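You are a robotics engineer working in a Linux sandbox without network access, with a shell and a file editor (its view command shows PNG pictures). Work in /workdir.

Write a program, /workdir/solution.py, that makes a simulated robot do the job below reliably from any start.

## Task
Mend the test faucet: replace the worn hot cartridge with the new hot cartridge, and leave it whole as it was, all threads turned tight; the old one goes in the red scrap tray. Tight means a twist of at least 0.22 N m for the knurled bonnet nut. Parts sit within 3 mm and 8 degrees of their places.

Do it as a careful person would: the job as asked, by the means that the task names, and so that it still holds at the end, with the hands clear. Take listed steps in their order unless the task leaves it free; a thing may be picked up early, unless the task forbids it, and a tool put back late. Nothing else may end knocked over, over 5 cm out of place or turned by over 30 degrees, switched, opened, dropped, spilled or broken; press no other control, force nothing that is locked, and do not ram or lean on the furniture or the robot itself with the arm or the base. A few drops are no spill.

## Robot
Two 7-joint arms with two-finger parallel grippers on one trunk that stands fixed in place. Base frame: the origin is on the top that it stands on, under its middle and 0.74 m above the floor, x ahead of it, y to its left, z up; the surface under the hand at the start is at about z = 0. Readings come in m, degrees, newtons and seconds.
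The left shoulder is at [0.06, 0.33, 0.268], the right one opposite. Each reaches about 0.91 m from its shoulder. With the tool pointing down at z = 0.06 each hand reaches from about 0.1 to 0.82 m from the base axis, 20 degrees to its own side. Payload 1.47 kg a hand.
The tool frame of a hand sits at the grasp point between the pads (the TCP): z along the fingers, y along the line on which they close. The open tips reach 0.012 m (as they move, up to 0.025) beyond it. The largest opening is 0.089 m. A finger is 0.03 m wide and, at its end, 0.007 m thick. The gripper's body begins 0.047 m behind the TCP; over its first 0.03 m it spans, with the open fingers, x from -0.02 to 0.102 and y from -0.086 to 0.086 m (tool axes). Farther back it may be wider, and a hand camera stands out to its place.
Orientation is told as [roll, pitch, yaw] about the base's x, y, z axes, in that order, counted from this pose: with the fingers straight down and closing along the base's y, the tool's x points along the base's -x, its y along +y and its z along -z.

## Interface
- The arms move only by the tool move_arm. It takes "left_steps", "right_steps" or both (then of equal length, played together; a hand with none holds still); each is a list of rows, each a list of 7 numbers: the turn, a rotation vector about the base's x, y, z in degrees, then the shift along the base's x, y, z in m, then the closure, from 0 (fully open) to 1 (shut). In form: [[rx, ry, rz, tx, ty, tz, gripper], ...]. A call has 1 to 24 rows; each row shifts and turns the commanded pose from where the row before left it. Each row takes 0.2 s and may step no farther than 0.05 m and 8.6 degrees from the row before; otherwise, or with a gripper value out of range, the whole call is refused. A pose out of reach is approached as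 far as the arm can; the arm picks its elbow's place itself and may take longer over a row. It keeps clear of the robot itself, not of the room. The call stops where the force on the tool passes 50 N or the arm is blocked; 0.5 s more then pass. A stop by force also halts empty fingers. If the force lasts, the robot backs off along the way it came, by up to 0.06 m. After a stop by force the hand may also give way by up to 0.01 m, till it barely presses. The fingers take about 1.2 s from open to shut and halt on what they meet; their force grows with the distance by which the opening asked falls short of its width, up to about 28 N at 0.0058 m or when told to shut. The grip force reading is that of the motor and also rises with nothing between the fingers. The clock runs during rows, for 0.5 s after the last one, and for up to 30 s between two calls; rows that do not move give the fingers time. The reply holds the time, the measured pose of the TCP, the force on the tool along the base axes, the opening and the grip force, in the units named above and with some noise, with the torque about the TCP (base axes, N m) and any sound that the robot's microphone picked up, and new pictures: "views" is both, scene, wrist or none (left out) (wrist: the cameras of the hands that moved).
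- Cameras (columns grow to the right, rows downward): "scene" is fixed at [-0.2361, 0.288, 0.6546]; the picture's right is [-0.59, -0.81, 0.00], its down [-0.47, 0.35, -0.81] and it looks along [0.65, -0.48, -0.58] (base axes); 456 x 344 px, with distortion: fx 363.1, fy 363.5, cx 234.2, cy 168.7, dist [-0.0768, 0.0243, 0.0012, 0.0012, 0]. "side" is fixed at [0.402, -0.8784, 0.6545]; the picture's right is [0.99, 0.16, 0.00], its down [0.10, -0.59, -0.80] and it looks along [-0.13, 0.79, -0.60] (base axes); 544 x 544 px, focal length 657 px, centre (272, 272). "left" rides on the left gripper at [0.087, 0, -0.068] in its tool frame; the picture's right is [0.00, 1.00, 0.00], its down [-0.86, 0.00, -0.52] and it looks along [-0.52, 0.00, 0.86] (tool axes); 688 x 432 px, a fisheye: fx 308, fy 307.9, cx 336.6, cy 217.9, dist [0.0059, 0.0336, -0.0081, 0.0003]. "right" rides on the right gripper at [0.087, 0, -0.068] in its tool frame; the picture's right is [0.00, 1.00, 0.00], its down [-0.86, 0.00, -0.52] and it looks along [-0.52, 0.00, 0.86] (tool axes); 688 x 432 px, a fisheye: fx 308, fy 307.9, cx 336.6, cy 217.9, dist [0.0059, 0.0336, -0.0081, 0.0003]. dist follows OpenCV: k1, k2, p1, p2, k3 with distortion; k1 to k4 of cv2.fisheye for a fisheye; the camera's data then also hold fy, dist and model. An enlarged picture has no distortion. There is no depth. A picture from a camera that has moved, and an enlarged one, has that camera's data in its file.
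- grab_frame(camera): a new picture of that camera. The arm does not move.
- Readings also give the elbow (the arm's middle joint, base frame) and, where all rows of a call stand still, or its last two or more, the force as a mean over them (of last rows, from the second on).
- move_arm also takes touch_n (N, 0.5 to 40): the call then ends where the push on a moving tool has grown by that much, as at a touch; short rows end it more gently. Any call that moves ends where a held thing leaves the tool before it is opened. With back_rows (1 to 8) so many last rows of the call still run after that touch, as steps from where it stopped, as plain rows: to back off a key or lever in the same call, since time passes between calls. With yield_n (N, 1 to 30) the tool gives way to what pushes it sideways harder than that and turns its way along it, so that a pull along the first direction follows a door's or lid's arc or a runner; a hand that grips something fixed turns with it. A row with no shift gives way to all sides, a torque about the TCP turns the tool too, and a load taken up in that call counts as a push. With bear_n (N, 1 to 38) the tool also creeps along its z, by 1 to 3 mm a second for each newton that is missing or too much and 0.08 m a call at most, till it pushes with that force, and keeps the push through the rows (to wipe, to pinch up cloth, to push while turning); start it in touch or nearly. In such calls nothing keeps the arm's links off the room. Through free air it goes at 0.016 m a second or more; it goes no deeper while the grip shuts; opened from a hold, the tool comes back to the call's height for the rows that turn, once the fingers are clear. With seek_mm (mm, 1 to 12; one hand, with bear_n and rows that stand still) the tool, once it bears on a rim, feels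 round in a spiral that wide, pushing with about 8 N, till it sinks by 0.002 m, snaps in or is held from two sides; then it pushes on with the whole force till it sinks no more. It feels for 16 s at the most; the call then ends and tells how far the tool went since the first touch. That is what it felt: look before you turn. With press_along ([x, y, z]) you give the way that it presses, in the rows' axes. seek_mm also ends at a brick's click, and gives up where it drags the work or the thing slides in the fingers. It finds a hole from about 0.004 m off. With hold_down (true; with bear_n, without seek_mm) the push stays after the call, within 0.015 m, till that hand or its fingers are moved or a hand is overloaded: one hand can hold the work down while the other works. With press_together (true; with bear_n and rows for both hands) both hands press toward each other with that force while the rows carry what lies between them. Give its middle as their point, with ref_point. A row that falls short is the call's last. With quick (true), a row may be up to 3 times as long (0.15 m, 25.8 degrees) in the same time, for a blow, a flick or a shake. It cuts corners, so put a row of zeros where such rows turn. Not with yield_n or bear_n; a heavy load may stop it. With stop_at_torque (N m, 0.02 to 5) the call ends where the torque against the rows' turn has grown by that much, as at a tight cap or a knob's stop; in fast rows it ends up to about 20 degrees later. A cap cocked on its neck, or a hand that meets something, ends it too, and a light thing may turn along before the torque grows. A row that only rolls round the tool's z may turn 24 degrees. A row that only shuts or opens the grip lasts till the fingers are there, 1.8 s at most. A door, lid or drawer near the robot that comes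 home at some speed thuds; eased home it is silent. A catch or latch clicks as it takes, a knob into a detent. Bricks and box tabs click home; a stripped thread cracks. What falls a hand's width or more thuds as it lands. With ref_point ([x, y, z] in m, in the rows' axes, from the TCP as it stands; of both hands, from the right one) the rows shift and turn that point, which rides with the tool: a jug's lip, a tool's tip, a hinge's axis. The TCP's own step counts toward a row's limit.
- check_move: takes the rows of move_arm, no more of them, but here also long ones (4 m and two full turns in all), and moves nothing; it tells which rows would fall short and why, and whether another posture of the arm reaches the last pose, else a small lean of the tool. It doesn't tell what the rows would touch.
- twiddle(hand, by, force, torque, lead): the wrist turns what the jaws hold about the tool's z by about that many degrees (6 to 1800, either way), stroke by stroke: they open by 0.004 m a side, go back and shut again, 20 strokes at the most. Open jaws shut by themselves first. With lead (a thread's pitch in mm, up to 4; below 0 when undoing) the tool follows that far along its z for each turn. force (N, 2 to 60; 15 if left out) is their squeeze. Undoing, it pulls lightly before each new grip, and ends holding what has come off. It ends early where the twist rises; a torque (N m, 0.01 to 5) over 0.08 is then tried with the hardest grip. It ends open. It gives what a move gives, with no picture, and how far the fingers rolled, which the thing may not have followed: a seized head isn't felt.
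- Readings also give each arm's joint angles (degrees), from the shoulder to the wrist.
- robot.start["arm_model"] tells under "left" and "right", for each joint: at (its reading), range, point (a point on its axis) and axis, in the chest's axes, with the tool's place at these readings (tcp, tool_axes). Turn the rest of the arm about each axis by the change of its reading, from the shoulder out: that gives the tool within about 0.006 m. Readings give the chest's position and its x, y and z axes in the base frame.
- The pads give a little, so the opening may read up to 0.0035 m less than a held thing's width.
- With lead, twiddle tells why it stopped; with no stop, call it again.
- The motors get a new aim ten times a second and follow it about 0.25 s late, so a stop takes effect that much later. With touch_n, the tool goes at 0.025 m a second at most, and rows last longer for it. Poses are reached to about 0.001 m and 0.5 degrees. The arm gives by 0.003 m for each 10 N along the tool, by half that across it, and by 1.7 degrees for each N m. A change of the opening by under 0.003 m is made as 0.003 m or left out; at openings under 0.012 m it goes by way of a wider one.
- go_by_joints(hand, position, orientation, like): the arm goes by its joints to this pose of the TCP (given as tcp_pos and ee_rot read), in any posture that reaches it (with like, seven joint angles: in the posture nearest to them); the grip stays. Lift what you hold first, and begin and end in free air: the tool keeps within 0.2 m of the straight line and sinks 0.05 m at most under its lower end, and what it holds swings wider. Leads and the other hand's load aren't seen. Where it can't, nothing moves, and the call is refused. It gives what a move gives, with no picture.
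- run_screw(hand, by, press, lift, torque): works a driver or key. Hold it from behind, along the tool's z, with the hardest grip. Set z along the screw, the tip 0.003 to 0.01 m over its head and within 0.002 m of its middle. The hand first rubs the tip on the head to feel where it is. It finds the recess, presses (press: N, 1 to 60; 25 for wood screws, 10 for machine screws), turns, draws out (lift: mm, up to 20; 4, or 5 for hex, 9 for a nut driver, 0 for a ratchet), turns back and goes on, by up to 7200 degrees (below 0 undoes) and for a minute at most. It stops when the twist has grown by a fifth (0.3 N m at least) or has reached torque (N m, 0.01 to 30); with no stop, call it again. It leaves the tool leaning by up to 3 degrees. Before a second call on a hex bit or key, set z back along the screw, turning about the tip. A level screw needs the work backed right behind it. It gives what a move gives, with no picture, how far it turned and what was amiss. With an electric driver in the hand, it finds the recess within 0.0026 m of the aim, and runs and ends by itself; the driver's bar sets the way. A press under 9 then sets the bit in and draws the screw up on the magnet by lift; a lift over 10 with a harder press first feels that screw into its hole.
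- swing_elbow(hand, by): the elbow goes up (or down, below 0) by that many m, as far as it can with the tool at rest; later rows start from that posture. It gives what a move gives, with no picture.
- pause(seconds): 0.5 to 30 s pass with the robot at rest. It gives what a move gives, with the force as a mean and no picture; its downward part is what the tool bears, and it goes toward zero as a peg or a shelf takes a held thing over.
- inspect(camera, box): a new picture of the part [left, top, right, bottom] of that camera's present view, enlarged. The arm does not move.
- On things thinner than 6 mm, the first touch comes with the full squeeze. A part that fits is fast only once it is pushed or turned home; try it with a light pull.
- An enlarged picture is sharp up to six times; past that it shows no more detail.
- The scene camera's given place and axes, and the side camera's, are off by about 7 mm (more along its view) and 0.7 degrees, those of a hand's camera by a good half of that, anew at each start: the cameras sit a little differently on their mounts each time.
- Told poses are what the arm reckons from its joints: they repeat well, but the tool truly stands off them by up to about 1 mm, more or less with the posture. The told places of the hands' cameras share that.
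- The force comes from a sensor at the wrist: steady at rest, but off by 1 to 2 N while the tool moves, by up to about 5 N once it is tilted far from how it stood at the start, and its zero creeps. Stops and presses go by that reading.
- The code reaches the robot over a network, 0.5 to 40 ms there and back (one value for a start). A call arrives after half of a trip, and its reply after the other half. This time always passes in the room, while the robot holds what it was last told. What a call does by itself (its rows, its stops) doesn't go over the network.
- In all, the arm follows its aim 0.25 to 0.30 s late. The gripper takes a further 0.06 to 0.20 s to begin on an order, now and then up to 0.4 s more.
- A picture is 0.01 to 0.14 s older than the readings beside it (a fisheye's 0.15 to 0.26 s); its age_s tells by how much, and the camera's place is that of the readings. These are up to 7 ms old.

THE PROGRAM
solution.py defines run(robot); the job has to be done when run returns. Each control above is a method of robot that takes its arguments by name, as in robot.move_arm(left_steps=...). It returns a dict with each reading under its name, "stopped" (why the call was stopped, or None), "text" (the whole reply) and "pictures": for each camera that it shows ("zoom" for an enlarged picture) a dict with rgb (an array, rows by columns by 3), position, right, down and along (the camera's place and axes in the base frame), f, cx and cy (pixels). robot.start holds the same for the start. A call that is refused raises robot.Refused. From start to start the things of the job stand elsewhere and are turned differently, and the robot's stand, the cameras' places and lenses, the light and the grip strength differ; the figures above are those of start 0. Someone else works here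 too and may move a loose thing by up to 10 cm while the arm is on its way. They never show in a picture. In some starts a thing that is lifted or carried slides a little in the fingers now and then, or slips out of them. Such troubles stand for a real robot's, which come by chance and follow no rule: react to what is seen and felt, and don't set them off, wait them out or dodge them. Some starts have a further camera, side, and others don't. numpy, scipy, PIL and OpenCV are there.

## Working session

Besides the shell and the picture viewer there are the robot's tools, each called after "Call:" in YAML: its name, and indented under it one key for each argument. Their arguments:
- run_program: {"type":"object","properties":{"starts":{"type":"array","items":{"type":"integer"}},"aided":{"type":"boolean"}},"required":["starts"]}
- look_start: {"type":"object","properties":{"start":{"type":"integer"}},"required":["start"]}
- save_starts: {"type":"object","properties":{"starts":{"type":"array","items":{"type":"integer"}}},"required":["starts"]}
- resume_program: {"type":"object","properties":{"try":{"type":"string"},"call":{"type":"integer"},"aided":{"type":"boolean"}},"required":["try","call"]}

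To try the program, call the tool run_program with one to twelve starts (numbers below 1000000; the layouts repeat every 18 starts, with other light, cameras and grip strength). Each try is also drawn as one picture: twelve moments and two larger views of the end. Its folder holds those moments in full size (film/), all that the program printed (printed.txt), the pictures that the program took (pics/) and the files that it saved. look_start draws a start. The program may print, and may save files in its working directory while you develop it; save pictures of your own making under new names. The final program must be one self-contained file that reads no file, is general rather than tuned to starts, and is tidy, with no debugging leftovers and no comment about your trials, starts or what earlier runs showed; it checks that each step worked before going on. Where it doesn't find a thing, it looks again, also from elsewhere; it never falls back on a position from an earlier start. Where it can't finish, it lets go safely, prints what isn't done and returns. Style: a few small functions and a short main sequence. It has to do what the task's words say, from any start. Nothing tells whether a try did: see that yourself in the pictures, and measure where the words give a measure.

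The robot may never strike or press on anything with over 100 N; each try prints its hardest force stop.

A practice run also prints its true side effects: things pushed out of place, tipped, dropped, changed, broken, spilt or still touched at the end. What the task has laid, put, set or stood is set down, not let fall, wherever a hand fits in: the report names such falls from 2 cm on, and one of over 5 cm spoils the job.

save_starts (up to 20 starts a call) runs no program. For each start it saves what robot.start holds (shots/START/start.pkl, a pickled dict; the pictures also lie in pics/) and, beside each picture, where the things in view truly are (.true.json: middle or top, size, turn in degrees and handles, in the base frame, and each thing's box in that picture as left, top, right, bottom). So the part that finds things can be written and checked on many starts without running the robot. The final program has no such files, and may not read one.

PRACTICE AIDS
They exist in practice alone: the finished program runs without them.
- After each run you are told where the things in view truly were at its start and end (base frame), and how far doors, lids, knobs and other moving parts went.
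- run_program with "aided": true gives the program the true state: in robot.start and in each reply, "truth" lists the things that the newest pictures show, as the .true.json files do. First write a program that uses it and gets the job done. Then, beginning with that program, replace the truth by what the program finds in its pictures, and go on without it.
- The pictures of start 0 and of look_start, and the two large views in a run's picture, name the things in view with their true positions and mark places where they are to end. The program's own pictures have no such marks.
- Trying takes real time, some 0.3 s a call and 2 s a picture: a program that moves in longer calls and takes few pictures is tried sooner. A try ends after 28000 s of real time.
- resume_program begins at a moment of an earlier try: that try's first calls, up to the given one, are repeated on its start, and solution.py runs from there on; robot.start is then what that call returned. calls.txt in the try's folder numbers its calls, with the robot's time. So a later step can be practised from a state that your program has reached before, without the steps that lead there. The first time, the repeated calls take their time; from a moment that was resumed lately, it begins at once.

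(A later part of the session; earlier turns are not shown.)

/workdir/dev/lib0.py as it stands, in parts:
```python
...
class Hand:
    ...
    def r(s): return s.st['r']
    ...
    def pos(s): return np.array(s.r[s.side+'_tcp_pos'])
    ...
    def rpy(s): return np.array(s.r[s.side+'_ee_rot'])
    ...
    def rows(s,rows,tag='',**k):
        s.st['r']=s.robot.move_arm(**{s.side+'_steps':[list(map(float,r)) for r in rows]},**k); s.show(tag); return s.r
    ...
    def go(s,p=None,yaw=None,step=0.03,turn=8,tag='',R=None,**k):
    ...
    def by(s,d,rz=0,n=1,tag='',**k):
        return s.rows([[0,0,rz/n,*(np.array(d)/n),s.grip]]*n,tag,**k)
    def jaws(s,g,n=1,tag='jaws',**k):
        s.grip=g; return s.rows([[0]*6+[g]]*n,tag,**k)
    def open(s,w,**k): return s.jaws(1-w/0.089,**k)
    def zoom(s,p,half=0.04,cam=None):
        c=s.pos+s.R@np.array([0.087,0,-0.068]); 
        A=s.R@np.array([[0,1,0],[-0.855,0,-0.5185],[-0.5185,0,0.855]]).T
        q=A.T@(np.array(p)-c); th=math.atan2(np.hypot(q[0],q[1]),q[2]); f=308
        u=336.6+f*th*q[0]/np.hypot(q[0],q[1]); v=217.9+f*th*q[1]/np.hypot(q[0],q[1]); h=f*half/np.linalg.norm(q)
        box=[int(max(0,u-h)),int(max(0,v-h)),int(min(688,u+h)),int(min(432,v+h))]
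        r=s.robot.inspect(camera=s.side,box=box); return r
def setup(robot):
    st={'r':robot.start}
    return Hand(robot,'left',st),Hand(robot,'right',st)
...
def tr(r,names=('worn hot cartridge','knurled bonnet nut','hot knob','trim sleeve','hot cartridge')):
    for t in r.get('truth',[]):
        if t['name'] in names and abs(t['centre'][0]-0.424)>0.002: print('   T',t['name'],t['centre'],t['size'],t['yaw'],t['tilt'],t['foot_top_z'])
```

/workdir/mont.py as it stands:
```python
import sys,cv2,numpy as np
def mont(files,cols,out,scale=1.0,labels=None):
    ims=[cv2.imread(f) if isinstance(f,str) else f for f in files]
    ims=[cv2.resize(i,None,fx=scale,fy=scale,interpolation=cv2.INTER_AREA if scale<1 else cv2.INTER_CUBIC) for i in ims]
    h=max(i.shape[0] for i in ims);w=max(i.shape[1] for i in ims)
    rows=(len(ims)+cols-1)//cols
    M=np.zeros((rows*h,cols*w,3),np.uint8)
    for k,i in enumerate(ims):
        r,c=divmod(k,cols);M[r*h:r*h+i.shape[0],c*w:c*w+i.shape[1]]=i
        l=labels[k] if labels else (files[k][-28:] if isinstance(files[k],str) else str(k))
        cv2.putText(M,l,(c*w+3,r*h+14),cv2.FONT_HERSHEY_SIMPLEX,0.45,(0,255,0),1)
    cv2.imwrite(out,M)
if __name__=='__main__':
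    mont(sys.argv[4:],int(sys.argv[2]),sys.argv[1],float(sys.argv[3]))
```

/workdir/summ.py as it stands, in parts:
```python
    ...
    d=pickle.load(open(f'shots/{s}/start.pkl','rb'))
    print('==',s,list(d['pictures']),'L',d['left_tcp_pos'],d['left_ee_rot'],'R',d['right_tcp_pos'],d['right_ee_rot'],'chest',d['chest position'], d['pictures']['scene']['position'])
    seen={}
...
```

View /workdir/view/a.png

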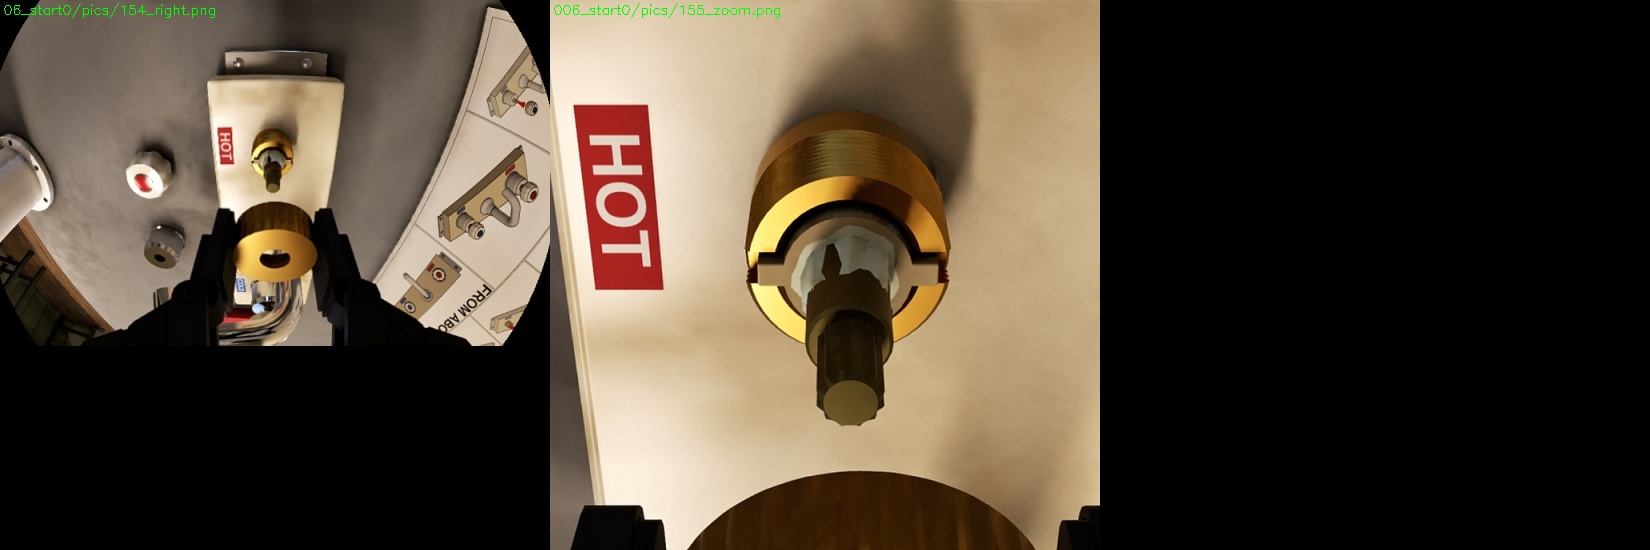

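```bash
cd /workdir; cat > dev/e5.py <<'E'
def run(robot):
    L,R=setup(robot)
    H=np.array([0.2828,-0.0424,0])
    R.go(H+[0,0,0.2])
    R.go([0.35,-0.31,0.2],yaw=-45)
    R.go([0.35,-0.31,0.035])
    R.by([0,0,-0.015],n=15,touch_n=3,tag='PUT')
    R.open(0.055)
    R.by([0,0,0.05],n=3,views='wrist');tr(R.r)
    R.go([0.35,-0.31,0.2],yaw=-45)
    R.go(H+[0,0,0.2])
    R.open(0.03)
    R.go(H+[0,0,0.084],yaw=-45)
    R.go(H+[0,0,0.084],yaw=-45)
    R.jaws(1,n=2,tag='grip')
    for i in range(8):
        R.by([0,0,0.002],tag='pull')
    R.by([0,0,0.05],n=6,touch_n=20,views='wrist'); tr(R.r)
    R.zoom(R.pos+[0,0,-0.025],0.03)
    R.zoom(H+[0,0,0.045],0.025)
    R.go(H+[0,0,0.22])
    R.go([0.509,-0.353,0.22],yaw=-45)
    R.go([0.509,-0.353,0.065],yaw=-45)
    R.by([0,0,-0.02],n=20,touch_n=3,tag='PUT')
    R.open(0.04)
    R.by([0,0,0.08],n=3,views='wrist');tr(R.r)
    R.go([0.509,-0.353,0.22],yaw=-45)
    R.go(H+[0,0,0.22])
    R.go(H+[0.04,-0.04,0.17],yaw=-45)
    R.zoom(H+[0,0,0.045],0.025)
    R.go(H+[0,0,0.22])
    C=np.array([0.15,0.081,0])
    R.go(C+[0,0,0.2],yaw=-100)
    R.go(C+[0,0,0.11],yaw=-100,views='both')
    R.zoom(C+[0,0,0.025],0.035)
E
cat dev/lib0.py dev/e5.py > solution.py
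```

```text
(no output)
```

Call:
resume_program:
  try: "006_start0"
  call: 125
  aided: true

```text
start 0: the program ran to its end; ended at 277 s after 37 calls; force stops 0; side effects: none; picture: runs/007_start0/film.png
truly, at the start (base frame, m): hot cartridge middle [0.15, 0.081, 0.028], turned 33.0 degrees; trim sleeve middle [0.283, -0.042, 0.048], turned -45.0 degrees; trim sleeve middle [0.424, -0.184, 0.048], turned -45.0 degrees; hot knob middle [0.283, -0.042, 0.092], turned -45.0 degrees; cold knob middle [0.424, -0.184, 0.092], turned -45.0 degrees; red scrap tray top [0.509, -0.353, 0.004], turned -45.0 degrees; leaflet middle [0.53, 0.108, 0.133], turned -51.0 degrees; red scrap tray middle [0.509, -0.353, 0.011], turned -45.0 degrees
truly, at the end (base frame, m): hot cartridge middle [0.15, 0.081, 0.028], turned 33.0 degrees; trim sleeve middle [0.29, -0.24, 0.018], turned -45.0 degrees; cold cartridge middle [0.424, -0.184, 0.062], turned -45.0 degrees; trim sleeve middle [0.424, -0.184, 0.048], turned -45.0 degrees; knurled bonnet nut middle [0.35, -0.31, 0.009], turned -46.0 degrees; hot knob middle [0.222, -0.158, 0.016], turned -45.0 degrees; cold knob middle [0.424, -0.184, 0.092], turned -45.0 degrees; worn hot cartridge middle [0.508, -0.352, 0.032], turned -44.0 degrees; red scrap tray top [0.509, -0.353, 0.004], turned -45.0 degrees; leaflet middle [0.53, 0.108, 0.133], turned -51.0 degrees; faucet grease tin middle [0.184, 0.495, 0.02], turned -45.0 degrees
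 0 [0.1, 0.157]
 t=256.1 [ 0.2831 -0.0424  0.2198] [  0.1  -0.3 -45.3] F [ 0.2  0.2 -0.2] T [-0.04  0.03  0.  ] w 0.012 gf 27.9 j [32.2, -21.1, 18.5, 138.2, 7.0, 62.0, -88.5]  []
 t=259.4 [ 0.5095 -0.3532  0.2195] [  0.    0.1 -45.2] F [-0.2  0.   0. ] T [-0.01 -0.04  0.  ] w 0.012 gf 28.0 j [12.7, -3.2, -15.3, 121.8, -0.9, 61.3, -137.0]  []
 t=261.4 [ 0.5088 -0.3529  0.0648] [  0.    0.  -44.9] F [ 0.  -0.3 -0.2] T [ 0.03 -0.02  0.01] w 0.012 gf 27.8 j [11.1, 12.0, -13.9, 132.6, 4.9, 35.8, -141.6]  []
PUT t=264.6 [ 0.509  -0.3531  0.0542] [  0.    0.  -44.7] F [0.1 0.  0.2] T [ 0.   -0.01  0.01] w 0.012 gf 28.6 j [10.7, 13.5, -13.5, 132.8, 5.6, 34.2, -142.3] STOP ['stopped in row 13 (right hand): the force on the tool changed by as much as was asked; the commanded pose now ']
jaws t=265.9 [ 0.5091 -0.3531  0.0542] [  0.    0.  -44.7] F [0.1 0.1 0. ] T [-0.02  0.01  0.01] w 0.0395 gf 0.2 j [10.7, 13.5, -13.5, 132.8, 5.6, 34.2, -142.3]  []
 t=267.1 [ 0.5089 -0.353   0.1347] [  0.1  -0.1 -44.7] F [0.  0.3 0. ] T [-0.04  0.    0.  ] w 0.0395 gf 0.1 j [11.1, 3.4, -14.1, 129.6, 1.1, 47.0, -139.1]  []
   T hot cartridge [0.15, 0.081, 0.028] [0.019, 0.027, 0.056] 33.0 0 [0.0, 0.056]
   T trim sleeve [0.29, -0.24, 0.018] [0.046, 0.046, 0.035] -45.0 0 [0.0, 0.035]
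   T knurled bonnet nut [0.35, -0.31, 0.009] [0.038, 0.038, 0.017] -46.0 0 [0.0, 0.017]
   T hot knob [0.222, -0.158, 0.016] [0.046, 0.046, 0.031] -45.0 0 [0.0, 0.031]
   T worn hot cartridge [0.508, -0.352, 0.032] [0.019, 0.027, 0.056] -44.0 0 [0.004, 0.06]
 t=268.4 [ 0.5086 -0.3529  0.219 ] [ -0.1   0.  -45.2] F [-0.5 -0.5 -0.1] T [ 0.06 -0.07  0.  ] w 0.0395 gf 0.0 j [10.9, -3.3, -13.6, 122.1, -1.0, 61.2, -136.9]  []
 t=271.5 [ 0.2824 -0.0418  0.2209] [ -0.2  -0.1 -45.2] F [ 0.2  0.  -0.2] T [0.02 0.04 0.01] w 0.0395 gf 0.0 j [31.8, -20.9, 18.8, 137.8, 7.4, 62.5, -88.8]  []
 t=272.7 [ 0.3232 -0.083   0.1697] [  0.1   0.2 -45.1] F [-0.4  0.  -0.1] T [-0.01 -0.06  0.  ] w 0.0395 gf 0.1 j [28.6, -17.2, 14.0, 144.2, 5.5, 52.6, -96.2]  []
 t=274.0 [ 0.2823 -0.0419  0.2203] [  0.2   0.1 -45.1] F [0. 0. 0.] T [-0.01  0.    0.  ] w 0.0395 gf 0.0 j [32.2, -21.2, 18.4, 138.3, 7.5, 61.9, -88.9]  []
 t=276.0 [0.1499 0.0812 0.2   ] [  -0.1   -0.2 -100. ] F [ 0.5  0.1 -0.1] T [-0.03  0.08  0.01] w 0.0395 gf 0.1 j [31.0, -10.3, 44.8, 129.5, 8.7, 58.3, -9.3]  []
 t=277.4 [0.1504 0.0812 0.1101] [  0.    0.1 -99.9] F [-0.1 -0.1  0. ] T [ 0.01 -0.02  0.01] w 0.0395 gf 0.1 j [30.4, 1.6, 47.3, 137.0, -1.8, 41.8, -1.1]  []
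```

```bash
cd /workdir; grep -E "grip|PUT|pull|   T" runs/007_start0/printed.txt | cut -c1-200 | sed 's/ j \[[^]]*\]//' | grep -v -E "T (trim|hot knob|hot cart)"; tail -3 runs/007_start0/calls.txt;  python3 mont.py view/a.png 4 0.65 $(ls runs/007_start0/pics/*.png | tail -8)
```

```text
PUT t=234.0 [ 0.3498 -0.3098  0.0245] [ -0.1   0.  -45.3] F [-0.1  0.1  0.1] T [-0.03 -0.03  0.  ] w 0.0375 gf 27.8 STOP ['stopped in row 12 (right han
   T knurled bonnet nut [0.35, -0.31, 0.009] [0.038, 0.038, 0.017] -46.0 0 [0.0, 0.017]
   T worn hot cartridge [0.283, -0.042, 0.062] [0.019, 0.027, 0.056] -45.0 0 [0.034, 0.09]
grip t=245.9 [ 0.2832 -0.0427  0.0842] [  0.1  -0.3 -45.3] F [-0.2  0.   0.1] T [ 0.   -0.03  0.  ] w 0.012 gf 27.7  []
pull t=246.7 [ 0.2831 -0.0426  0.0862] [  0.1  -0.3 -45.3] F [-0.3  0.  -0.2] T [-0.01 -0.04  0.  ] w 0.012 gf 27.5  []
pull t=247.5 [ 0.2833 -0.0424  0.0883] [  0.1  -0.3 -45.3] F [-0.1 -0.1 -0.3] T [ 0.01 -0.01  0.  ] w 0.012 gf 28.8  []
pull t=248.3 [ 0.2836 -0.0425  0.0902] [  0.1  -0.3 -45.3] F [ 0.   0.  -0.3] T [-0.01  0.    0.  ] w 0.012 gf 28.3  []
pull t=249.1 [ 0.2834 -0.0425  0.092 ] [  0.1  -0.3 -45.3] F [ 0.1  0.  -0.2] T [-0.01  0.01  0.  ] w 0.012 gf 28.4  []
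pull t=249.8 [ 0.2835 -0.0424  0.0942] [  0.1  -0.3 -45.3] F [-0.1  0.1 -0.3] T [-0.02 -0.01  0.  ] w 0.012 gf 27.9  []
pull t=250.6 [ 0.2833 -0.0422  0.0961] [  0.1  -0.3 -45.3] F [-0.3  0.2 -0.3] T [-0.04 -0.05  0.  ] w 0.012 gf 28.0  []
pull t=251.4 [ 0.2835 -0.0424  0.0983] [  0.1  -0.3 -45.3] F [-0.2 -0.1 -0.2] T [ 0.   -0.03  0.  ] w 0.012 gf 27.4  []
pull t=252.2 [ 0.2835 -0.0421  0.1   ] [  0.1  -0.3 -45.3] F [ 0.  -0.1 -0.3] T [0.01 0.   0.01] w 0.012 gf 28.2  []
   T knurled bonnet nut [0.35, -0.31, 0.009] [0.038, 0.038, 0.017] -46.0 0 [0.0, 0.017]
   T worn hot cartridge [0.283, -0.042, 0.129] [0.019, 0.027, 0.056] -45.0 0 [0.1, 0.157]
PUT t=264.6 [ 0.509  -0.3531  0.0542] [  0.    0.  -44.7] F [0.1 0.  0.2] T [ 0.   -0.01  0.01] w 0.012 gf 28.6 STOP ['stopped in row 13 (right hand): t
   T knurled bonnet nut [0.35, -0.31, 0.009] [0.038, 0.038, 0.017] -46.0 0 [0.0, 0.017]
   T worn hot cartridge [0.508, -0.352, 0.032] [0.019, 0.027, 0.056] -44.0 0 [0.004, 0.06]
160 276.0 s move_arm
161 277.4 s move_arm
162 277.4 s inspect
```

View /workdir/view/a.png

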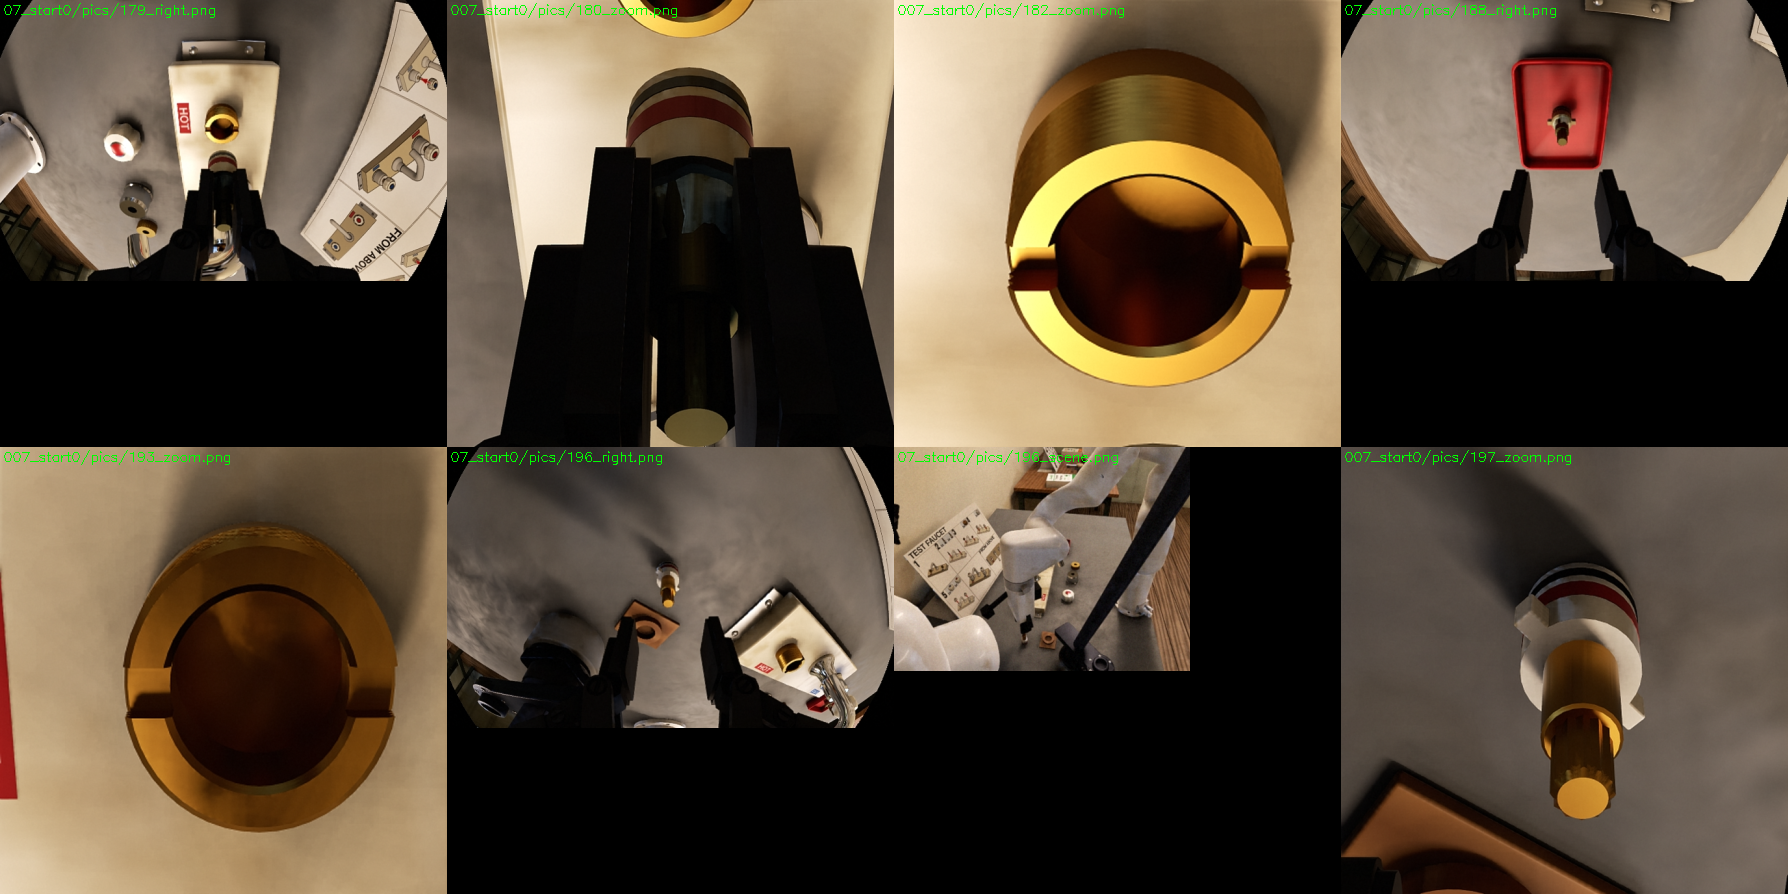

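```bash
cd /workdir; cat > dev/e6.py <<'E'
def run(robot):
    L,R=setup(robot)
    R.grip=1-0.04/0.089
    H=np.array([0.2828,-0.0424,0])
    C=np.array([0.15,0.081,0])
    N=('knurled bonnet nut',)
    R.go(C+[0,0,0.11],yaw=-147)
    R.go(C+[0,0,0.05],yaw=-147)
    R.go(C+[0,0,0.05],yaw=-147)
    R.jaws(1,n=2,tag='grip')
    R.go(C+[0,0,0.2])
    R.go(H+[0,0,0.2],yaw=-45)
    R.go(H+[0,0,0.11],yaw=-45)
    R.go(H+[0,0,0.11],yaw=-45,views='wrist'); tr(R.r,('hot cartridge',))
    R.by([0,0,-0.03],n=15,touch_n=4,tag='PUT',views='wrist'); tr(R.r,('hot cartridge',))
    R.open(0.03)
    R.by([0,0,0.08],n=3,views='wrist'); tr(R.r,('hot cartridge',))
    R.zoom(H+[0,0,0.06],0.03)
    R.go(H+[0,0,0.2],yaw=-45)
    P=np.array([0.35,-0.31,0])
    R.open(0.055)
    R.go(P+[0,0,0.2],yaw=-45)
    R.go(P+[0,0,0.027],yaw=-45)
    R.go(P+[0,0,0.027],yaw=-45)
    R.jaws(1,n=2,tag='grip')
    R.go(P+[0,0,0.2],yaw=-45)
    R.go(H+[0,0,0.2],yaw=45)
    R.go(H+[0,0,0.125],yaw=45)
    R.go(H+[0,0,0.125],yaw=45)
    R.by([0,0,-0.06],n=24,touch_n=4,tag='PUT',views='wrist'); tr(R.r,N)
    for k in range(12):
        R.by([0,0,-0.0005],rz=-120,n=12,tag='turn',stop_at_torque=0.3,bear_n=4)
        tr(robot.grab_frame(camera='right'),N)
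        if R.r['stopped']: break
        R.open(0.048)
        R.go([*H[:2],R.pos[2]],yaw=45,turn=8.4)
        R.jaws(1,n=2,tag='grip')
E
cat dev/lib0.py dev/e6.py > solution.py
```

```text
(no output)
```

Call:
resume_program:
  try: "007_start0"
  call: 161
  aided: true

```text
start 0: the program ran to its end; ended at 396 s after 65 calls; force stops 0; side effects: faucet hot nut is still touched; picture: runs/008_start0/film.png
truly, at the start (base frame, m): hot cartridge middle [0.15, 0.081, 0.028], turned 33.0 degrees; trim sleeve middle [0.283, -0.042, 0.048], turned -45.0 degrees; trim sleeve middle [0.424, -0.184, 0.048], turned -45.0 degrees; hot knob middle [0.283, -0.042, 0.092], turned -45.0 degrees; cold knob middle [0.424, -0.184, 0.092], turned -45.0 degrees; red scrap tray top [0.509, -0.353, 0.004], turned -45.0 degrees; leaflet middle [0.53, 0.108, 0.133], turned -51.0 degrees; red scrap tray middle [0.509, -0.353, 0.011], turned -45.0 degrees
truly, at the end (base frame, m): hot cartridge middle [0.284, -0.042, 0.062], turned 137.0 degrees; trim sleeve middle [0.29, -0.24, 0.018], turned -45.0 degrees; cold cartridge middle [0.424, -0.184, 0.062], turned -45.0 degrees; trim sleeve middle [0.424, -0.184, 0.048], turned -45.0 degrees; knurled bonnet nut middle [0.283, -0.042, 0.053], turned 121.0 degrees; hot knob middle [0.222, -0.158, 0.016], turned -45.0 degrees; cold knob middle [0.424, -0.184, 0.092], turned -45.0 degrees; worn hot cartridge middle [0.508, -0.352, 0.032], turned -44.0 degrees; red scrap tray top [0.509, -0.353, 0.004], turned -45.0 degrees; leaflet middle [0.53, 0.108, 0.133], turned -51.0 degrees; red scrap tray middle [0.509, -0.353, 0.011], turned -45.0 degrees; faucet grease tin middle [0.184, 0.495, 0.02],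 turned -45.0 degrees
.0 j [38.9, -1.1, 13.8, 150.4, 1.1, 30.2, -53.7]  []
   T knurled bonnet nut [0.283, -0.042, 0.053] [0.038, 0.038, 0.017] 75.0 0 [0.044, 0.061]
jaws t=368.9 [ 0.2818 -0.0387  0.0603] [  0.2   0.5 -74.7] F [ 0.1 -0.2 -0.1] T [0.02 0.   0.  ] w 0.048 gf 0.1 j [39.0, -1.1, 13.7, 150.4, 1.1, 30.2, -53.6]  []
 t=372.5 [ 0.2849 -0.0484  0.0571] [-0.1 -1.  44.9] F [-2.4  6.   0.9] T [ 0.08  0.05 -0.03] w 0.0488 gf 3.0 j [39.5, -1.8, 12.0, 152.1, 0.4, 28.6, -173.6]  []
grip t=374.1 [ 0.2808 -0.0444  0.0588] [-0.1 -0.8 45.7] F [-11.7  13.    3.6] T [0.29 0.16 0.06] w 0.0372 gf 27.7 j [39.9, -1.8, 12.6, 151.8, 0.4, 29.2, -173.6]  []
turn t=377.1 [ 0.2821 -0.04    0.0581] [  0.1   0.  -74.2] F [-11.   21.4   2.7] T [ 0.22  0.12 -0.01] w 0.0372 gf 27.7 j [37.1, -0.6, 15.5, 150.3, 0.1, 30.2, -53.4]  []
   T knurled bonnet nut [0.283, -0.042, 0.052] [0.038, 0.038, 0.017] 46.0 0 [0.044, 0.061]
jaws t=378.7 [ 0.2821 -0.0399  0.058 ] [  0.1   0.  -74.1] F [ 0.1 -0.3  0. ] T [0.05 0.02 0.  ] w 0.0475 gf 0.1 j [37.2, -0.6, 15.5, 150.3, 0.1, 30.2, -53.4]  []
 t=382.3 [ 0.2838 -0.0501  0.0559] [-0.4 -0.9 44.3] F [-6.2  8.5  4.7] T [0.17 0.15 0.  ] w 0.05 gf 6.0 j [37.5, -1.8, 14.2, 152.5, -0.1, 28.4, -172.5]  []
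grip t=383.7 [ 0.2793 -0.0457  0.0574] [-0.2 -1.1 44.8] F [-16.   16.1   7.1] T [0.15 0.27 0.07] w 0.0372 gf 28.0 j [37.9, -2.1, 14.7, 152.5, 0.4, 28.4, -172.5]  []
turn t=386.7 [ 0.2828 -0.0425  0.0569] [  0.1   0.2 -75.1] F [-10.2  24.2   3.3] T [0.13 0.02 0.03] w 0.0372 gf 28.1 j [34.9, -0.7, 17.4, 150.7, 0.6, 29.8, -53.2]  []
   T knurled bonnet nut [0.283, -0.042, 0.052] [0.038, 0.038, 0.017] 45.0 0 [0.044, 0.061]
jaws t=388.2 [ 0.2827 -0.0425  0.0568] [  0.    0.1 -74.9] F [-0.2 -0.1 -0.1] T [ 0.01 -0.03  0.  ] w 0.0475 gf 0.1 j [35.0, -0.6, 17.3, 150.7, 0.5, 29.8, -53.3]  []
 t=391.8 [ 0.284  -0.0498  0.0533] [-0.3 -1.2 43.6] F [-4.4  9.4  2.5] T [ 0.16  0.11 -0.05] w 0.0495 gf 5.1 j [35.3, -1.4, 16.3, 152.7, -0.1, 27.5, -171.9]  []
grip t=393.4 [ 0.2798 -0.0454  0.0548] [-0.3 -1.1 44.8] F [-15.3  17.6   5.3] T [0.23 0.18 0.1 ] w 0.0372 gf 28.3 j [35.7, -1.5, 16.9, 152.4, 0.1, 28.0, -172.2]  []
turn t=395.5 [ 0.2786 -0.0421  0.0551] [-0.1 -0.6  0.6] F [-0.6 -0.5  0.7] T [ 0.42 -0.14 -0.04] w 0.0372 gf 27.9 j [35.0, -0.8, 18.0, 151.4, -0.7, 29.1, -127.0] STOP ['stopped in row 6 (right hand): the torque grew by the amount asked; the commanded pose is now the measured one']
   T knurled bonnet nut [0.283, -0.042, 0.053] [0.038, 0.038, 0.017] 121.0 0 [0.044, 0.061]
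```

```bash
cd /workdir; grep -E "PUT|pull|turn|   T" runs/008_start0/printed.txt | cut -c1-300 | sed 's/ j \[[^]]*\]//' ; tail -3 runs/008_start0/calls.txt
```

```text
   T hot cartridge [0.284, -0.044, 0.088] [0.019, 0.027, 0.056] 136.0 1 [0.06, 0.116]
PUT t=291.2 [ 0.2825 -0.0415  0.1015] [ -0.1  -0.4 -44.6] F [-0.6  0.5 -0.5] T [0.02 0.04 0.  ] w 0.012 gf 28.1 STOP ['stopped in row 7 (right hand): the force on the tool changed by as much as was asked; the commanded pose now l']
   T hot cartridge [0.283, -0.043, 0.079] [0.019, 0.027, 0.056] 136.0 0 [0.051, 0.107]
   T hot cartridge [0.284, -0.042, 0.062] [0.019, 0.027, 0.056] 137.0 0 [0.034, 0.09]
PUT t=314.4 [ 0.2825 -0.0423  0.0734] [-0.4  0.2 45.3] F [ 0.  -0.1  0.4] T [ 0.03 -0.01  0.01] w 0.0375 gf 27.9 STOP ['stopped in row 23 (right hand): the force on the tool changed by as much as was asked; the commanded pose now ']
   T knurled bonnet nut [0.283, -0.042, 0.055] [0.038, 0.038, 0.017] 45.0 0 [0.047, 0.064]
turn t=317.6 [ 0.2828 -0.0418  0.0729] [ -0.3   0.3 -75.1] F [0.5 1.6 4.8] T [-0.06  0.02  0.04] w 0.0375 gf 27.8  []
   T knurled bonnet nut [0.283, -0.042, 0.055] [0.038, 0.038, 0.017] -75.0 0 [0.046, 0.063]
turn t=327.8 [ 0.2826 -0.0417  0.0706] [  0.1   0.2 -74.2] F [-1.4  1.4  4.3] T [-0.08  0.08  0.02] w 0.0375 gf 28.3  []
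   T knurled bonnet nut [0.283, -0.042, 0.054] [0.038, 0.038, 0.017] 165.0 0 [0.046, 0.063]
turn t=337.4 [ 0.2829 -0.0415  0.0686] [ -0.1  -0.3 -75. ] F [-2.5  1.4  4.3] T [0.01 0.03 0.03] w 0.0375 gf 28.1  []
   T knurled bonnet nut [0.283, -0.042, 0.054] [0.038, 0.038, 0.017] 44.0 0 [0.045, 0.062]
turn t=347.8 [ 0.2824 -0.0408  0.0665] [  0.2   0.1 -74.6] F [-2.4  4.2  4.8] T [-0.14  0.11  0.03] w 0.0375 gf 28.1  []
   T knurled bonnet nut [0.283, -0.042, 0.053] [0.038, 0.038, 0.017] -75.0 0 [0.045, 0.062]
turn t=357.4 [ 0.282  -0.0397  0.0633] [  0.1   0.1 -74.8] F [-4.2 10.   2.8] T [-0.02 -0.05  0.02] w 0.0375 gf 27.7  []
   T knurled bonnet nut [0.283, -0.042, 0.053] [0.038, 0.038, 0.017] 164.0 0 [0.044, 0.061]
turn t=367.2 [ 0.2819 -0.0388  0.0604] [  0.2   0.5 -74.6] F [-8.2 18.2  2.7] T [0.12 0.25 0.01] w 0.0375 gf 28.0  []
   T knurled bonnet nut [0.283, -0.042, 0.053] [0.038, 0.038, 0.017] 75.0 0 [0.044, 0.061]
turn t=377.1 [ 0.2821 -0.04    0.0581] [  0.1   0.  -74.2] F [-11.   21.4   2.7] T [ 0.22  0.12 -0.01] w 0.0372 gf 27.7  []
   T knurled bonnet nut [0.283, -0.042, 0.052] [0.038, 0.038, 0.017] 46.0 0 [0.044, 0.061]
turn t=386.7 [ 0.2828 -0.0425  0.0569] [  0.1   0.2 -75.1] F [-10.2  24.2   3.3] T [0.13 0.02 0.03] w 0.0372 gf 28.1  []
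   T knurled bonnet nut [0.283, -0.042, 0.052] [0.038, 0.038, 0.017] 45.0 0 [0.044, 0.061]
turn t=395.5 [ 0.2786 -0.0421  0.0551] [-0.1 -0.6  0.6] F [-0.6 -0.5  0.7] T [ 0.42 -0.14 -0.04] w 0.0372 gf 27.9 STOP ['stopped in row 6 (right hand): the torque grew by the amount asked; the commanded pose is now the measured one']
   T knurled bonnet nut [0.283, -0.042, 0.053] [0.038, 0.038, 0.017] 121.0 0 [0.044, 0.061]
224 393.4 s move_arm
225 395.5 s move_arm
226 395.5 s grab_frame
```

```bash
cd /workdir; cat > dev/e7.py <<'E'
def run(robot):
    L,R=setup(robot)
    C=[np.array(t['centre']) for t in robot.start['truth'] if t['name']=='hot cartridge'][0]; C[2]=0
    def chk(h,pts,verbose=False):
        p=h.pos; y=h.rpy[2]; rows=[]
        for q,yaw in pts:
            rows.append([0,0,float(yaw-y),*map(float,np.array(q)-p),0.66]); p=np.array(q); y=yaw
        r=robot.check_move(**{h.side+'_steps':rows})
        print(h.side,pts[-1][1],r['text'][:420].replace('\n',' | ')); 
        if verbose: print({k:v for k,v in r.items() if k!='text'})
    R.go([0.35,-0.55,0.35],yaw=-60)
    for yaw in (0,45,90,135,180,225,270):
        chk(L,[([0.3,-0.1,0.3],yaw),(C+[0,0,0.2],yaw),(C+[0,0,0.05],yaw)],yaw==0)
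    L.go([0.3,0.4,0.38],yaw=30)
    for yaw in (45,0,-45,-90,-135,-180,-225):
        chk(R,[([0.35,-0.2,0.3],yaw),([0.2,-0.1,0.3],yaw),(C+[0,0,0.2],yaw),(C+[0,0,0.05],yaw)])
    R.go([0.3,-0.1,0.3],yaw=-120)
    R.go([0.3,-0.1,0.3],yaw=-180,views='both')
E
cat dev/lib0.py dev/e7.py > solution.py
```

```text
(no output)
```

Call:
run_program:
  starts: [7]
  aided: true

```text
start 7: the program ran to its end; ended at 9 s after 18 calls; force stops 0; side effects: none; picture: runs/009_start7/film.png
truly, at the start (base frame, m): hot cartridge middle [0.088, -0.22, 0.028], turned 66.0 degrees; trim sleeve middle [0.27, -0.13, 0.048], turned -90.0 degrees; trim sleeve middle [0.27, -0.33, 0.048], turned -90.0 degrees; hot knob middle [0.27, -0.13, 0.092], turned -90.0 degrees; cold knob middle [0.27, -0.33, 0.092], turned -90.0 degrees; red scrap tray top [0.21, -0.51, 0.004], turned -90.0 degrees; leaflet middle [0.472, -0.332, 0.133], turned -95.0 degrees; red scrap tray middle [0.21, -0.51, 0.011], turned -90.0 degrees
truly, at the end (base frame, m): hot cartridge middle [0.088, -0.22, 0.028], turned 66.0 degrees; trim sleeve middle [0.27, -0.13, 0.048], turned -90.0 degrees; trim sleeve middle [0.27, -0.33, 0.048], turned -90.0 degrees; hot knob middle [0.27, -0.13, 0.092], turned -90.0 degrees; cold knob middle [0.27, -0.33, 0.092], turned -90.0 degrees; red scrap tray top [0.21, -0.51, 0.004], turned -90.0 degrees; leaflet middle [0.472, -0.332, 0.133], turned -95.0 degrees; red scrap tray middle [0.21, -0.51, 0.011], turned -90.0 degrees
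bout the base axes)
left 270 left hand would fall short: row 2, 3 (row 2: the arm would meet the other arm; short by 0.199 m and 0.0 degrees; no clear posture reaches the last pose from here; it does with the tool turned by [-11.0, -11.0, 0.0] degrees about the base axes)
 t=5.7 [0.3005 0.4003 0.3803] [-0.3  0.3 29.9] F [-0.3  0.2 -0.2] T [-0.03 -0.04  0.01] w 0.0888 gf 0.0 j [21.0, -47.2, -20.7, 126.6, -14.8, 98.5, -145.7]  []
right 45 right hand would fall short: row 3, 4 (row 3: the arm would meet the robot's body; short by 0.099 m and 0.0 degrees; no clear posture reaches the last pose from here; it does with the tool turned by [-21.0, -21.0, 0.0] degrees about the base axes)
right 0 right hand would fall short: row 3, 4 (row 3: the arm would meet the robot's body; short by 0.105 m and 0.0 degrees; no clear posture reaches the last pose from here)
right -45 right hand would fall short: row 2, 3, 4 (row 2: the arm would meet the robot's body; short by 0.079 m and 0.0 degrees; no clear posture reaches the last pose from here)
right -90 right hand would fall short: row 1, 2, 3, 4 (row 1: the arm would meet the robot's body; short by 0.105 m and 9.0 degrees; no clear posture reaches the last pose from here; it does with the tool turned by [-11.0, -11.0, 0.0] degrees about the base axes)
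right -135 right hand would fall short: row 1, 2, 3, 4 (row 1: the arm would meet the robot's body; short by 0.184 m and 39.0 degrees; no clear posture reaches the last pose from here; it does with the tool turned by [-11.0, -11.0, 0.0] degrees about the base axes)
right -180 right hand would fall short: row 1, 2, 3, 4 (row 1: the arm would meet the robot's body; short by 0.23 m and 78.0 degrees; no clear posture reaches the last pose from here)
right -225 right hand would fall short: row 1, 2, 3, 4 (row 1: the arm would meet the robot's body; short by 0.258 m and 121.0 degrees; no clear posture reaches the last pose from here)
 t=8.1 [ 0.3246 -0.3182  0.324 ] [  0.1   0.1 -91. ] F [-0.2 -0.1 -0.1] T [ 0.   -0.03  0.  ] w 0.0888 gf 0.1 j [-135.9, -105.1, 19.4, 123.6, 48.4, 154.6, 175.2]  ["right hand out of reach, approached as far as the arm can: row 9 (row 9: the arm would meet the robot's body; "]
 t=8.8 [ 0.3245 -0.3182  0.3239] [  0.1   0.  -91. ] F [-0.2 -0.2 -0.1] T [ 0.03 -0.02  0.  ] w 0.0888 gf 0.1 j [-135.9, -105.2, 19.3, 123.6, 48.4, 154.6, 175.3]  ["right hand out of reach, approached as far as the arm can: row 1 (row 1: the arm would meet the robot's body; "]
```

```bash
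cd /workdir; cut -c1-450 runs/009_start7/printed.txt
```

```text
 t=2.2 [ 0.3505 -0.5502  0.3493] [  0.    0.2 -59.8] F [ 0.1 -0.5  0.7] T [0.07 0.01 0.01] w 0.0888 gf 0.0 j [-105.8, -38.8, 47.5, 116.8, 27.6, 91.7, 175.3]  []
left 0 left hand would fall short: row 2, 3 (row 2: the arm would meet the other arm; short by 0.199 m and 0.0 degrees; no clear posture reaches the last pose from here)
{'stopped': None, 'left hand would fall short': 'row 2, 3 (row 2: the arm would meet the other arm; short by 0.199 m and 0.0 degrees; no clear posture reaches the last pose from here)', 'truth': [{'name': 'hot cartridge', 'centre': [0.088, -0.22, 0.028], 'size': [0.019, 0.027, 0.056], 'yaw': 66.0, 'tilt': 0, 'foot_top_z': [0.0, 0.056]}, {'name': 'trim sleeve', 'centre': [0.27, -0.13, 0.048], 'size': [0.046, 0.046, 0.035], 'yaw': -90.0, 'tilt': 0,
left 45 left hand would fall short: row 2, 3 (row 2: the arm would meet the other arm; short by 0.199 m and 0.0 degrees; no clear posture reaches the last pose from here; it does with the tool turned by [-30.0, 0.0, 0.0] degrees about the base axes)
left 90 left hand would fall short: row 2, 3 (row 2: the arm would meet the other arm; short by 0.199 m and 0.0 degrees; no clear posture reaches the last pose from here)
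left 135 left hand would fall short: row 2, 3 (row 2: the arm would meet the other arm; short by 0.199 m and 0.0 degrees; no clear posture reaches the last pose from here)
left 180 left hand would fall short: row 2, 3 (row 2: the arm would meet the other arm; short by 0.199 m and 0.0 degrees; no clear posture reaches the last pose from here)
left 225 left hand would fall short: row 2, 3 (row 2: the arm would meet the other arm; short by 0.199 m and 0.0 degrees; no clear posture reaches the last pose from here; it does with the tool turned by [-11.0, -11.0, 0.0] degrees about the base axes)
left 270 left hand would fall short: row 2, 3 (row 2: the arm would meet the other arm; short by 0.199 m and 0.0 degrees; no clear posture reaches the last pose from here; it does with the tool turned by [-11.0, -11.0, 0.0] degrees about the base axes)
 t=5.7 [0.3005 0.4003 0.3803] [-0.3  0.3 29.9] F [-0.3  0.2 -0.2] T [-0.03 -0.04  0.01] w 0.0888 gf 0.0 j [21.0, -47.2, -20.7, 126.6, -14.8, 98.5, -145.7]  []
right 45 right hand would fall short: row 3, 4 (row 3: the arm would meet the robot's body; short by 0.099 m and 0.0 degrees; no clear posture reaches the last pose from here; it does with the tool turned by [-21.0, -21.0, 0.0] degrees about the base axes)
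right 0 right hand would fall short: row 3, 4 (row 3: the arm would meet the robot's body; short by 0.105 m and 0.0 degrees; no clear posture reaches the last pose from here)
right -45 right hand would fall short: row 2, 3, 4 (row 2: the arm would meet the robot's body; short by 0.079 m and 0.0 degrees; no clear posture reaches the last pose from here)
right -90 right hand would fall short: row 1, 2, 3, 4 (row 1: the arm would meet the robot's body; short by 0.105 m and 9.0 degrees; no clear posture reaches the last pose from here; it does with the tool turned by [-11.0, -11.0, 0.0] degrees about the base axes)
right -135 right hand would fall short: row 1, 2, 3, 4 (row 1: the arm would meet the robot's body; short by 0.184 m and 39.0 degrees; no clear posture reaches the last pose from here; it does with the tool turned by [-11.0, -11.0, 0.0] degrees about the base axes)
right -180 right hand would fall short: row 1, 2, 3, 4 (row 1: the arm would meet the robot's body; short by 0.23 m and 78.0 degrees; no clear posture reaches the last pose from here)
right -225 right hand would fall short: row 1, 2, 3, 4 (row 1: the arm would meet the robot's body; short by 0.258 m and 121.0 degrees; no clear posture reaches the last pose from here)
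 t=8.1 [ 0.3246 -0.3182  0.324 ] [  0.1   0.1 -91. ] F [-0.2 -0.1 -0.1] T [ 0.   -0.03  0.  ] w 0.0888 gf 0.1 j [-135.9, -105.1, 19.4, 123.6, 48.4, 154.6, 175.2]  ["right hand out of reach, approached as far as the arm can: row 9 (row 9: the arm would meet the robot's body; "]
 t=8.8 [ 0.3245 -0.3182  0.3239] [  0.1   0.  -91. ] F [-0.2 -0.2 -0.1] T [ 0.03 -0.02  0.  ] w 0.0888 gf 0.1 j [-135.9, -105.2, 19.3, 123.6, 48.4, 154.6, 175.3]  ["right hand out of reach, approached as far as the arm can: row 1 (row 1: the arm would meet the robot's body; "]
```

View /workdir/runs/009_start7/film.png

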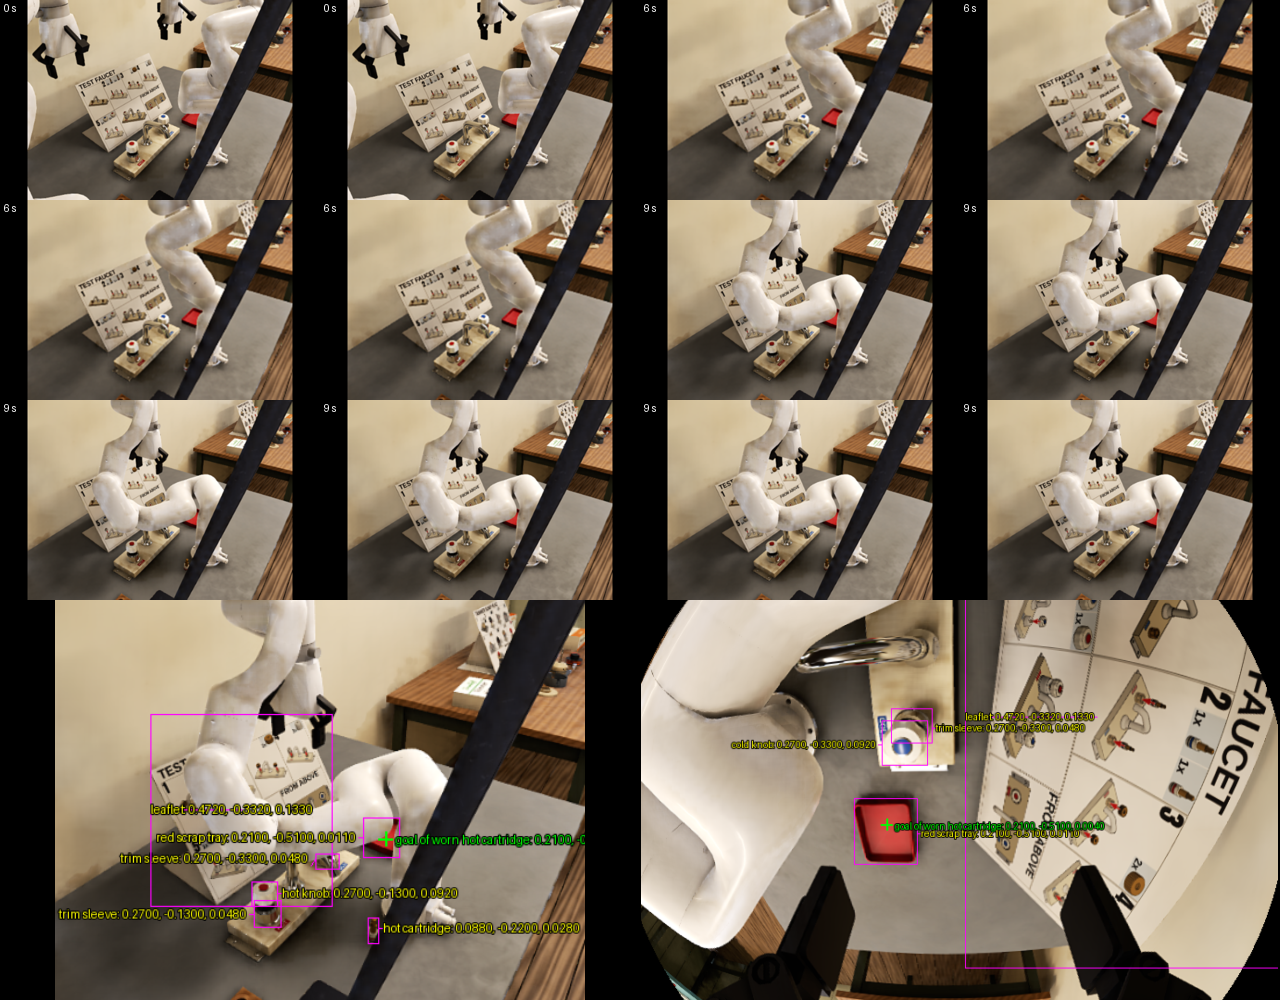

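```bash
cd /workdir; cat > dev/cam.py <<'E'
import numpy as np, cv2, json, pickle
def load(path):
    c=json.load(open(path[:-4]+'.json')); c={k:(np.array(v) if isinstance(v,list) else v) for k,v in c.items()}
    c['rgb']=cv2.imread(path)[:,:,::-1].copy(); return c
def project(c,P):
    q=(np.asarray(P,float)-c['position'])@np.array([c['right'],c['down'],c['along']]).T
    r=np.hypot(q[...,0],q[...,1])+1e-12; k=c.get('dist')
    if c.get('model')=='fisheye':
        t=np.arctan2(r,q[...,2]); s=t*(1+k[0]*t**2+k[1]*t**4+k[2]*t**6+k[3]*t**8)/r
    else:
        z=np.maximum(q[...,2],1e-6); s=1/z
        if k is not None:
            t=np.minimum((r/z)**2,1); s=s*(1+k[0]*t+k[1]*t*t)
    return np.stack([c['cx']+c['f']*s*q[...,0],c['cy']+c.get('fy',c['f'])*s*q[...,1]],-1)
def ray(c,uv):
    x=(uv[0]-c['cx'])/c['f']; y=(uv[1]-c['cy'])/c.get('fy',c['f']); k=c.get('dist'); rd=np.hypot(x,y)+1e-12
    if c.get('model')=='fisheye':
        t=rd
        for _ in range(20): t=rd/(1+k[0]*t**2+k[1]*t**4+k[2]*t**6+k[3]*t**8)
        d=np.array([np.sin(t)*x/rd,np.sin(t)*y/rd,np.cos(t)])
    else:
        r=rd
        if k is not None:
            for _ in range(20): r=rd/(1+k[0]*r*r+k[1]*r**4)
        d=np.array([x*r/rd,y*r/rd,1])
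    d=d@np.array([c['right'],c['down'],c['along']]); return d/np.linalg.norm(d)
def onz(c,uv,z):
    d=ray(c,uv); return c['position']+d*(z-c['position'][2])/d[2]
def plan(c,z,x0,x1,y0,y1,res):
    X,Y=np.meshgrid(np.arange(x1,x0,-res),np.arange(y1,y0,-res),indexing='ij')
    uv=project(c,np.stack([X,Y,np.full_like(X,z)],-1)).astype(np.float32)
    return cv2.remap(c['rgb'],uv[...,0],uv[...,1],cv2.INTER_LINEAR)
def grid(im,x0,x1,y0,y1,res,step=0.1):
    im=im.copy()
    for x in np.arange(np.ceil(x0/step)*step,x1,step):
        r=int((x1-x)/res); im[max(r,0)%im.shape[0],::3]=(0,255,255); cv2.putText(im,'%.2g'%round(x,3),(2,r),0,0.35,(255,255,0))
    for y in np.arange(np.ceil(y0/step)*step,y1,step):
        k=int((y1-y)/res); im[::3,max(k,0)%im.shape[1]]=(0,255,255); cv2.putText(im,'%.2g'%round(y,3),(k,10),0,0.35,(255,255,0))
    return im
E
python3 - <<'E'
import sys; sys.path.insert(0,'dev')
from cam import *; from mont import mont
B=(-0.3,0.95,-0.9,0.9,0.0035)
ims=[];lab=[]
for s,cams in ((0,('left','side')),(7,('left','right')),(17,('right','left'))):
    for n in cams:
        ims.append(grid(plan(load(f'shots/{s}/pics/000_{n}.png'),0,*B),*B,0.2)[:,:,::-1]); lab.append(f'        {s} {n}')
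mont(ims,2,'view/a.png',labels=lab)
E
```

```text
(no output)
```

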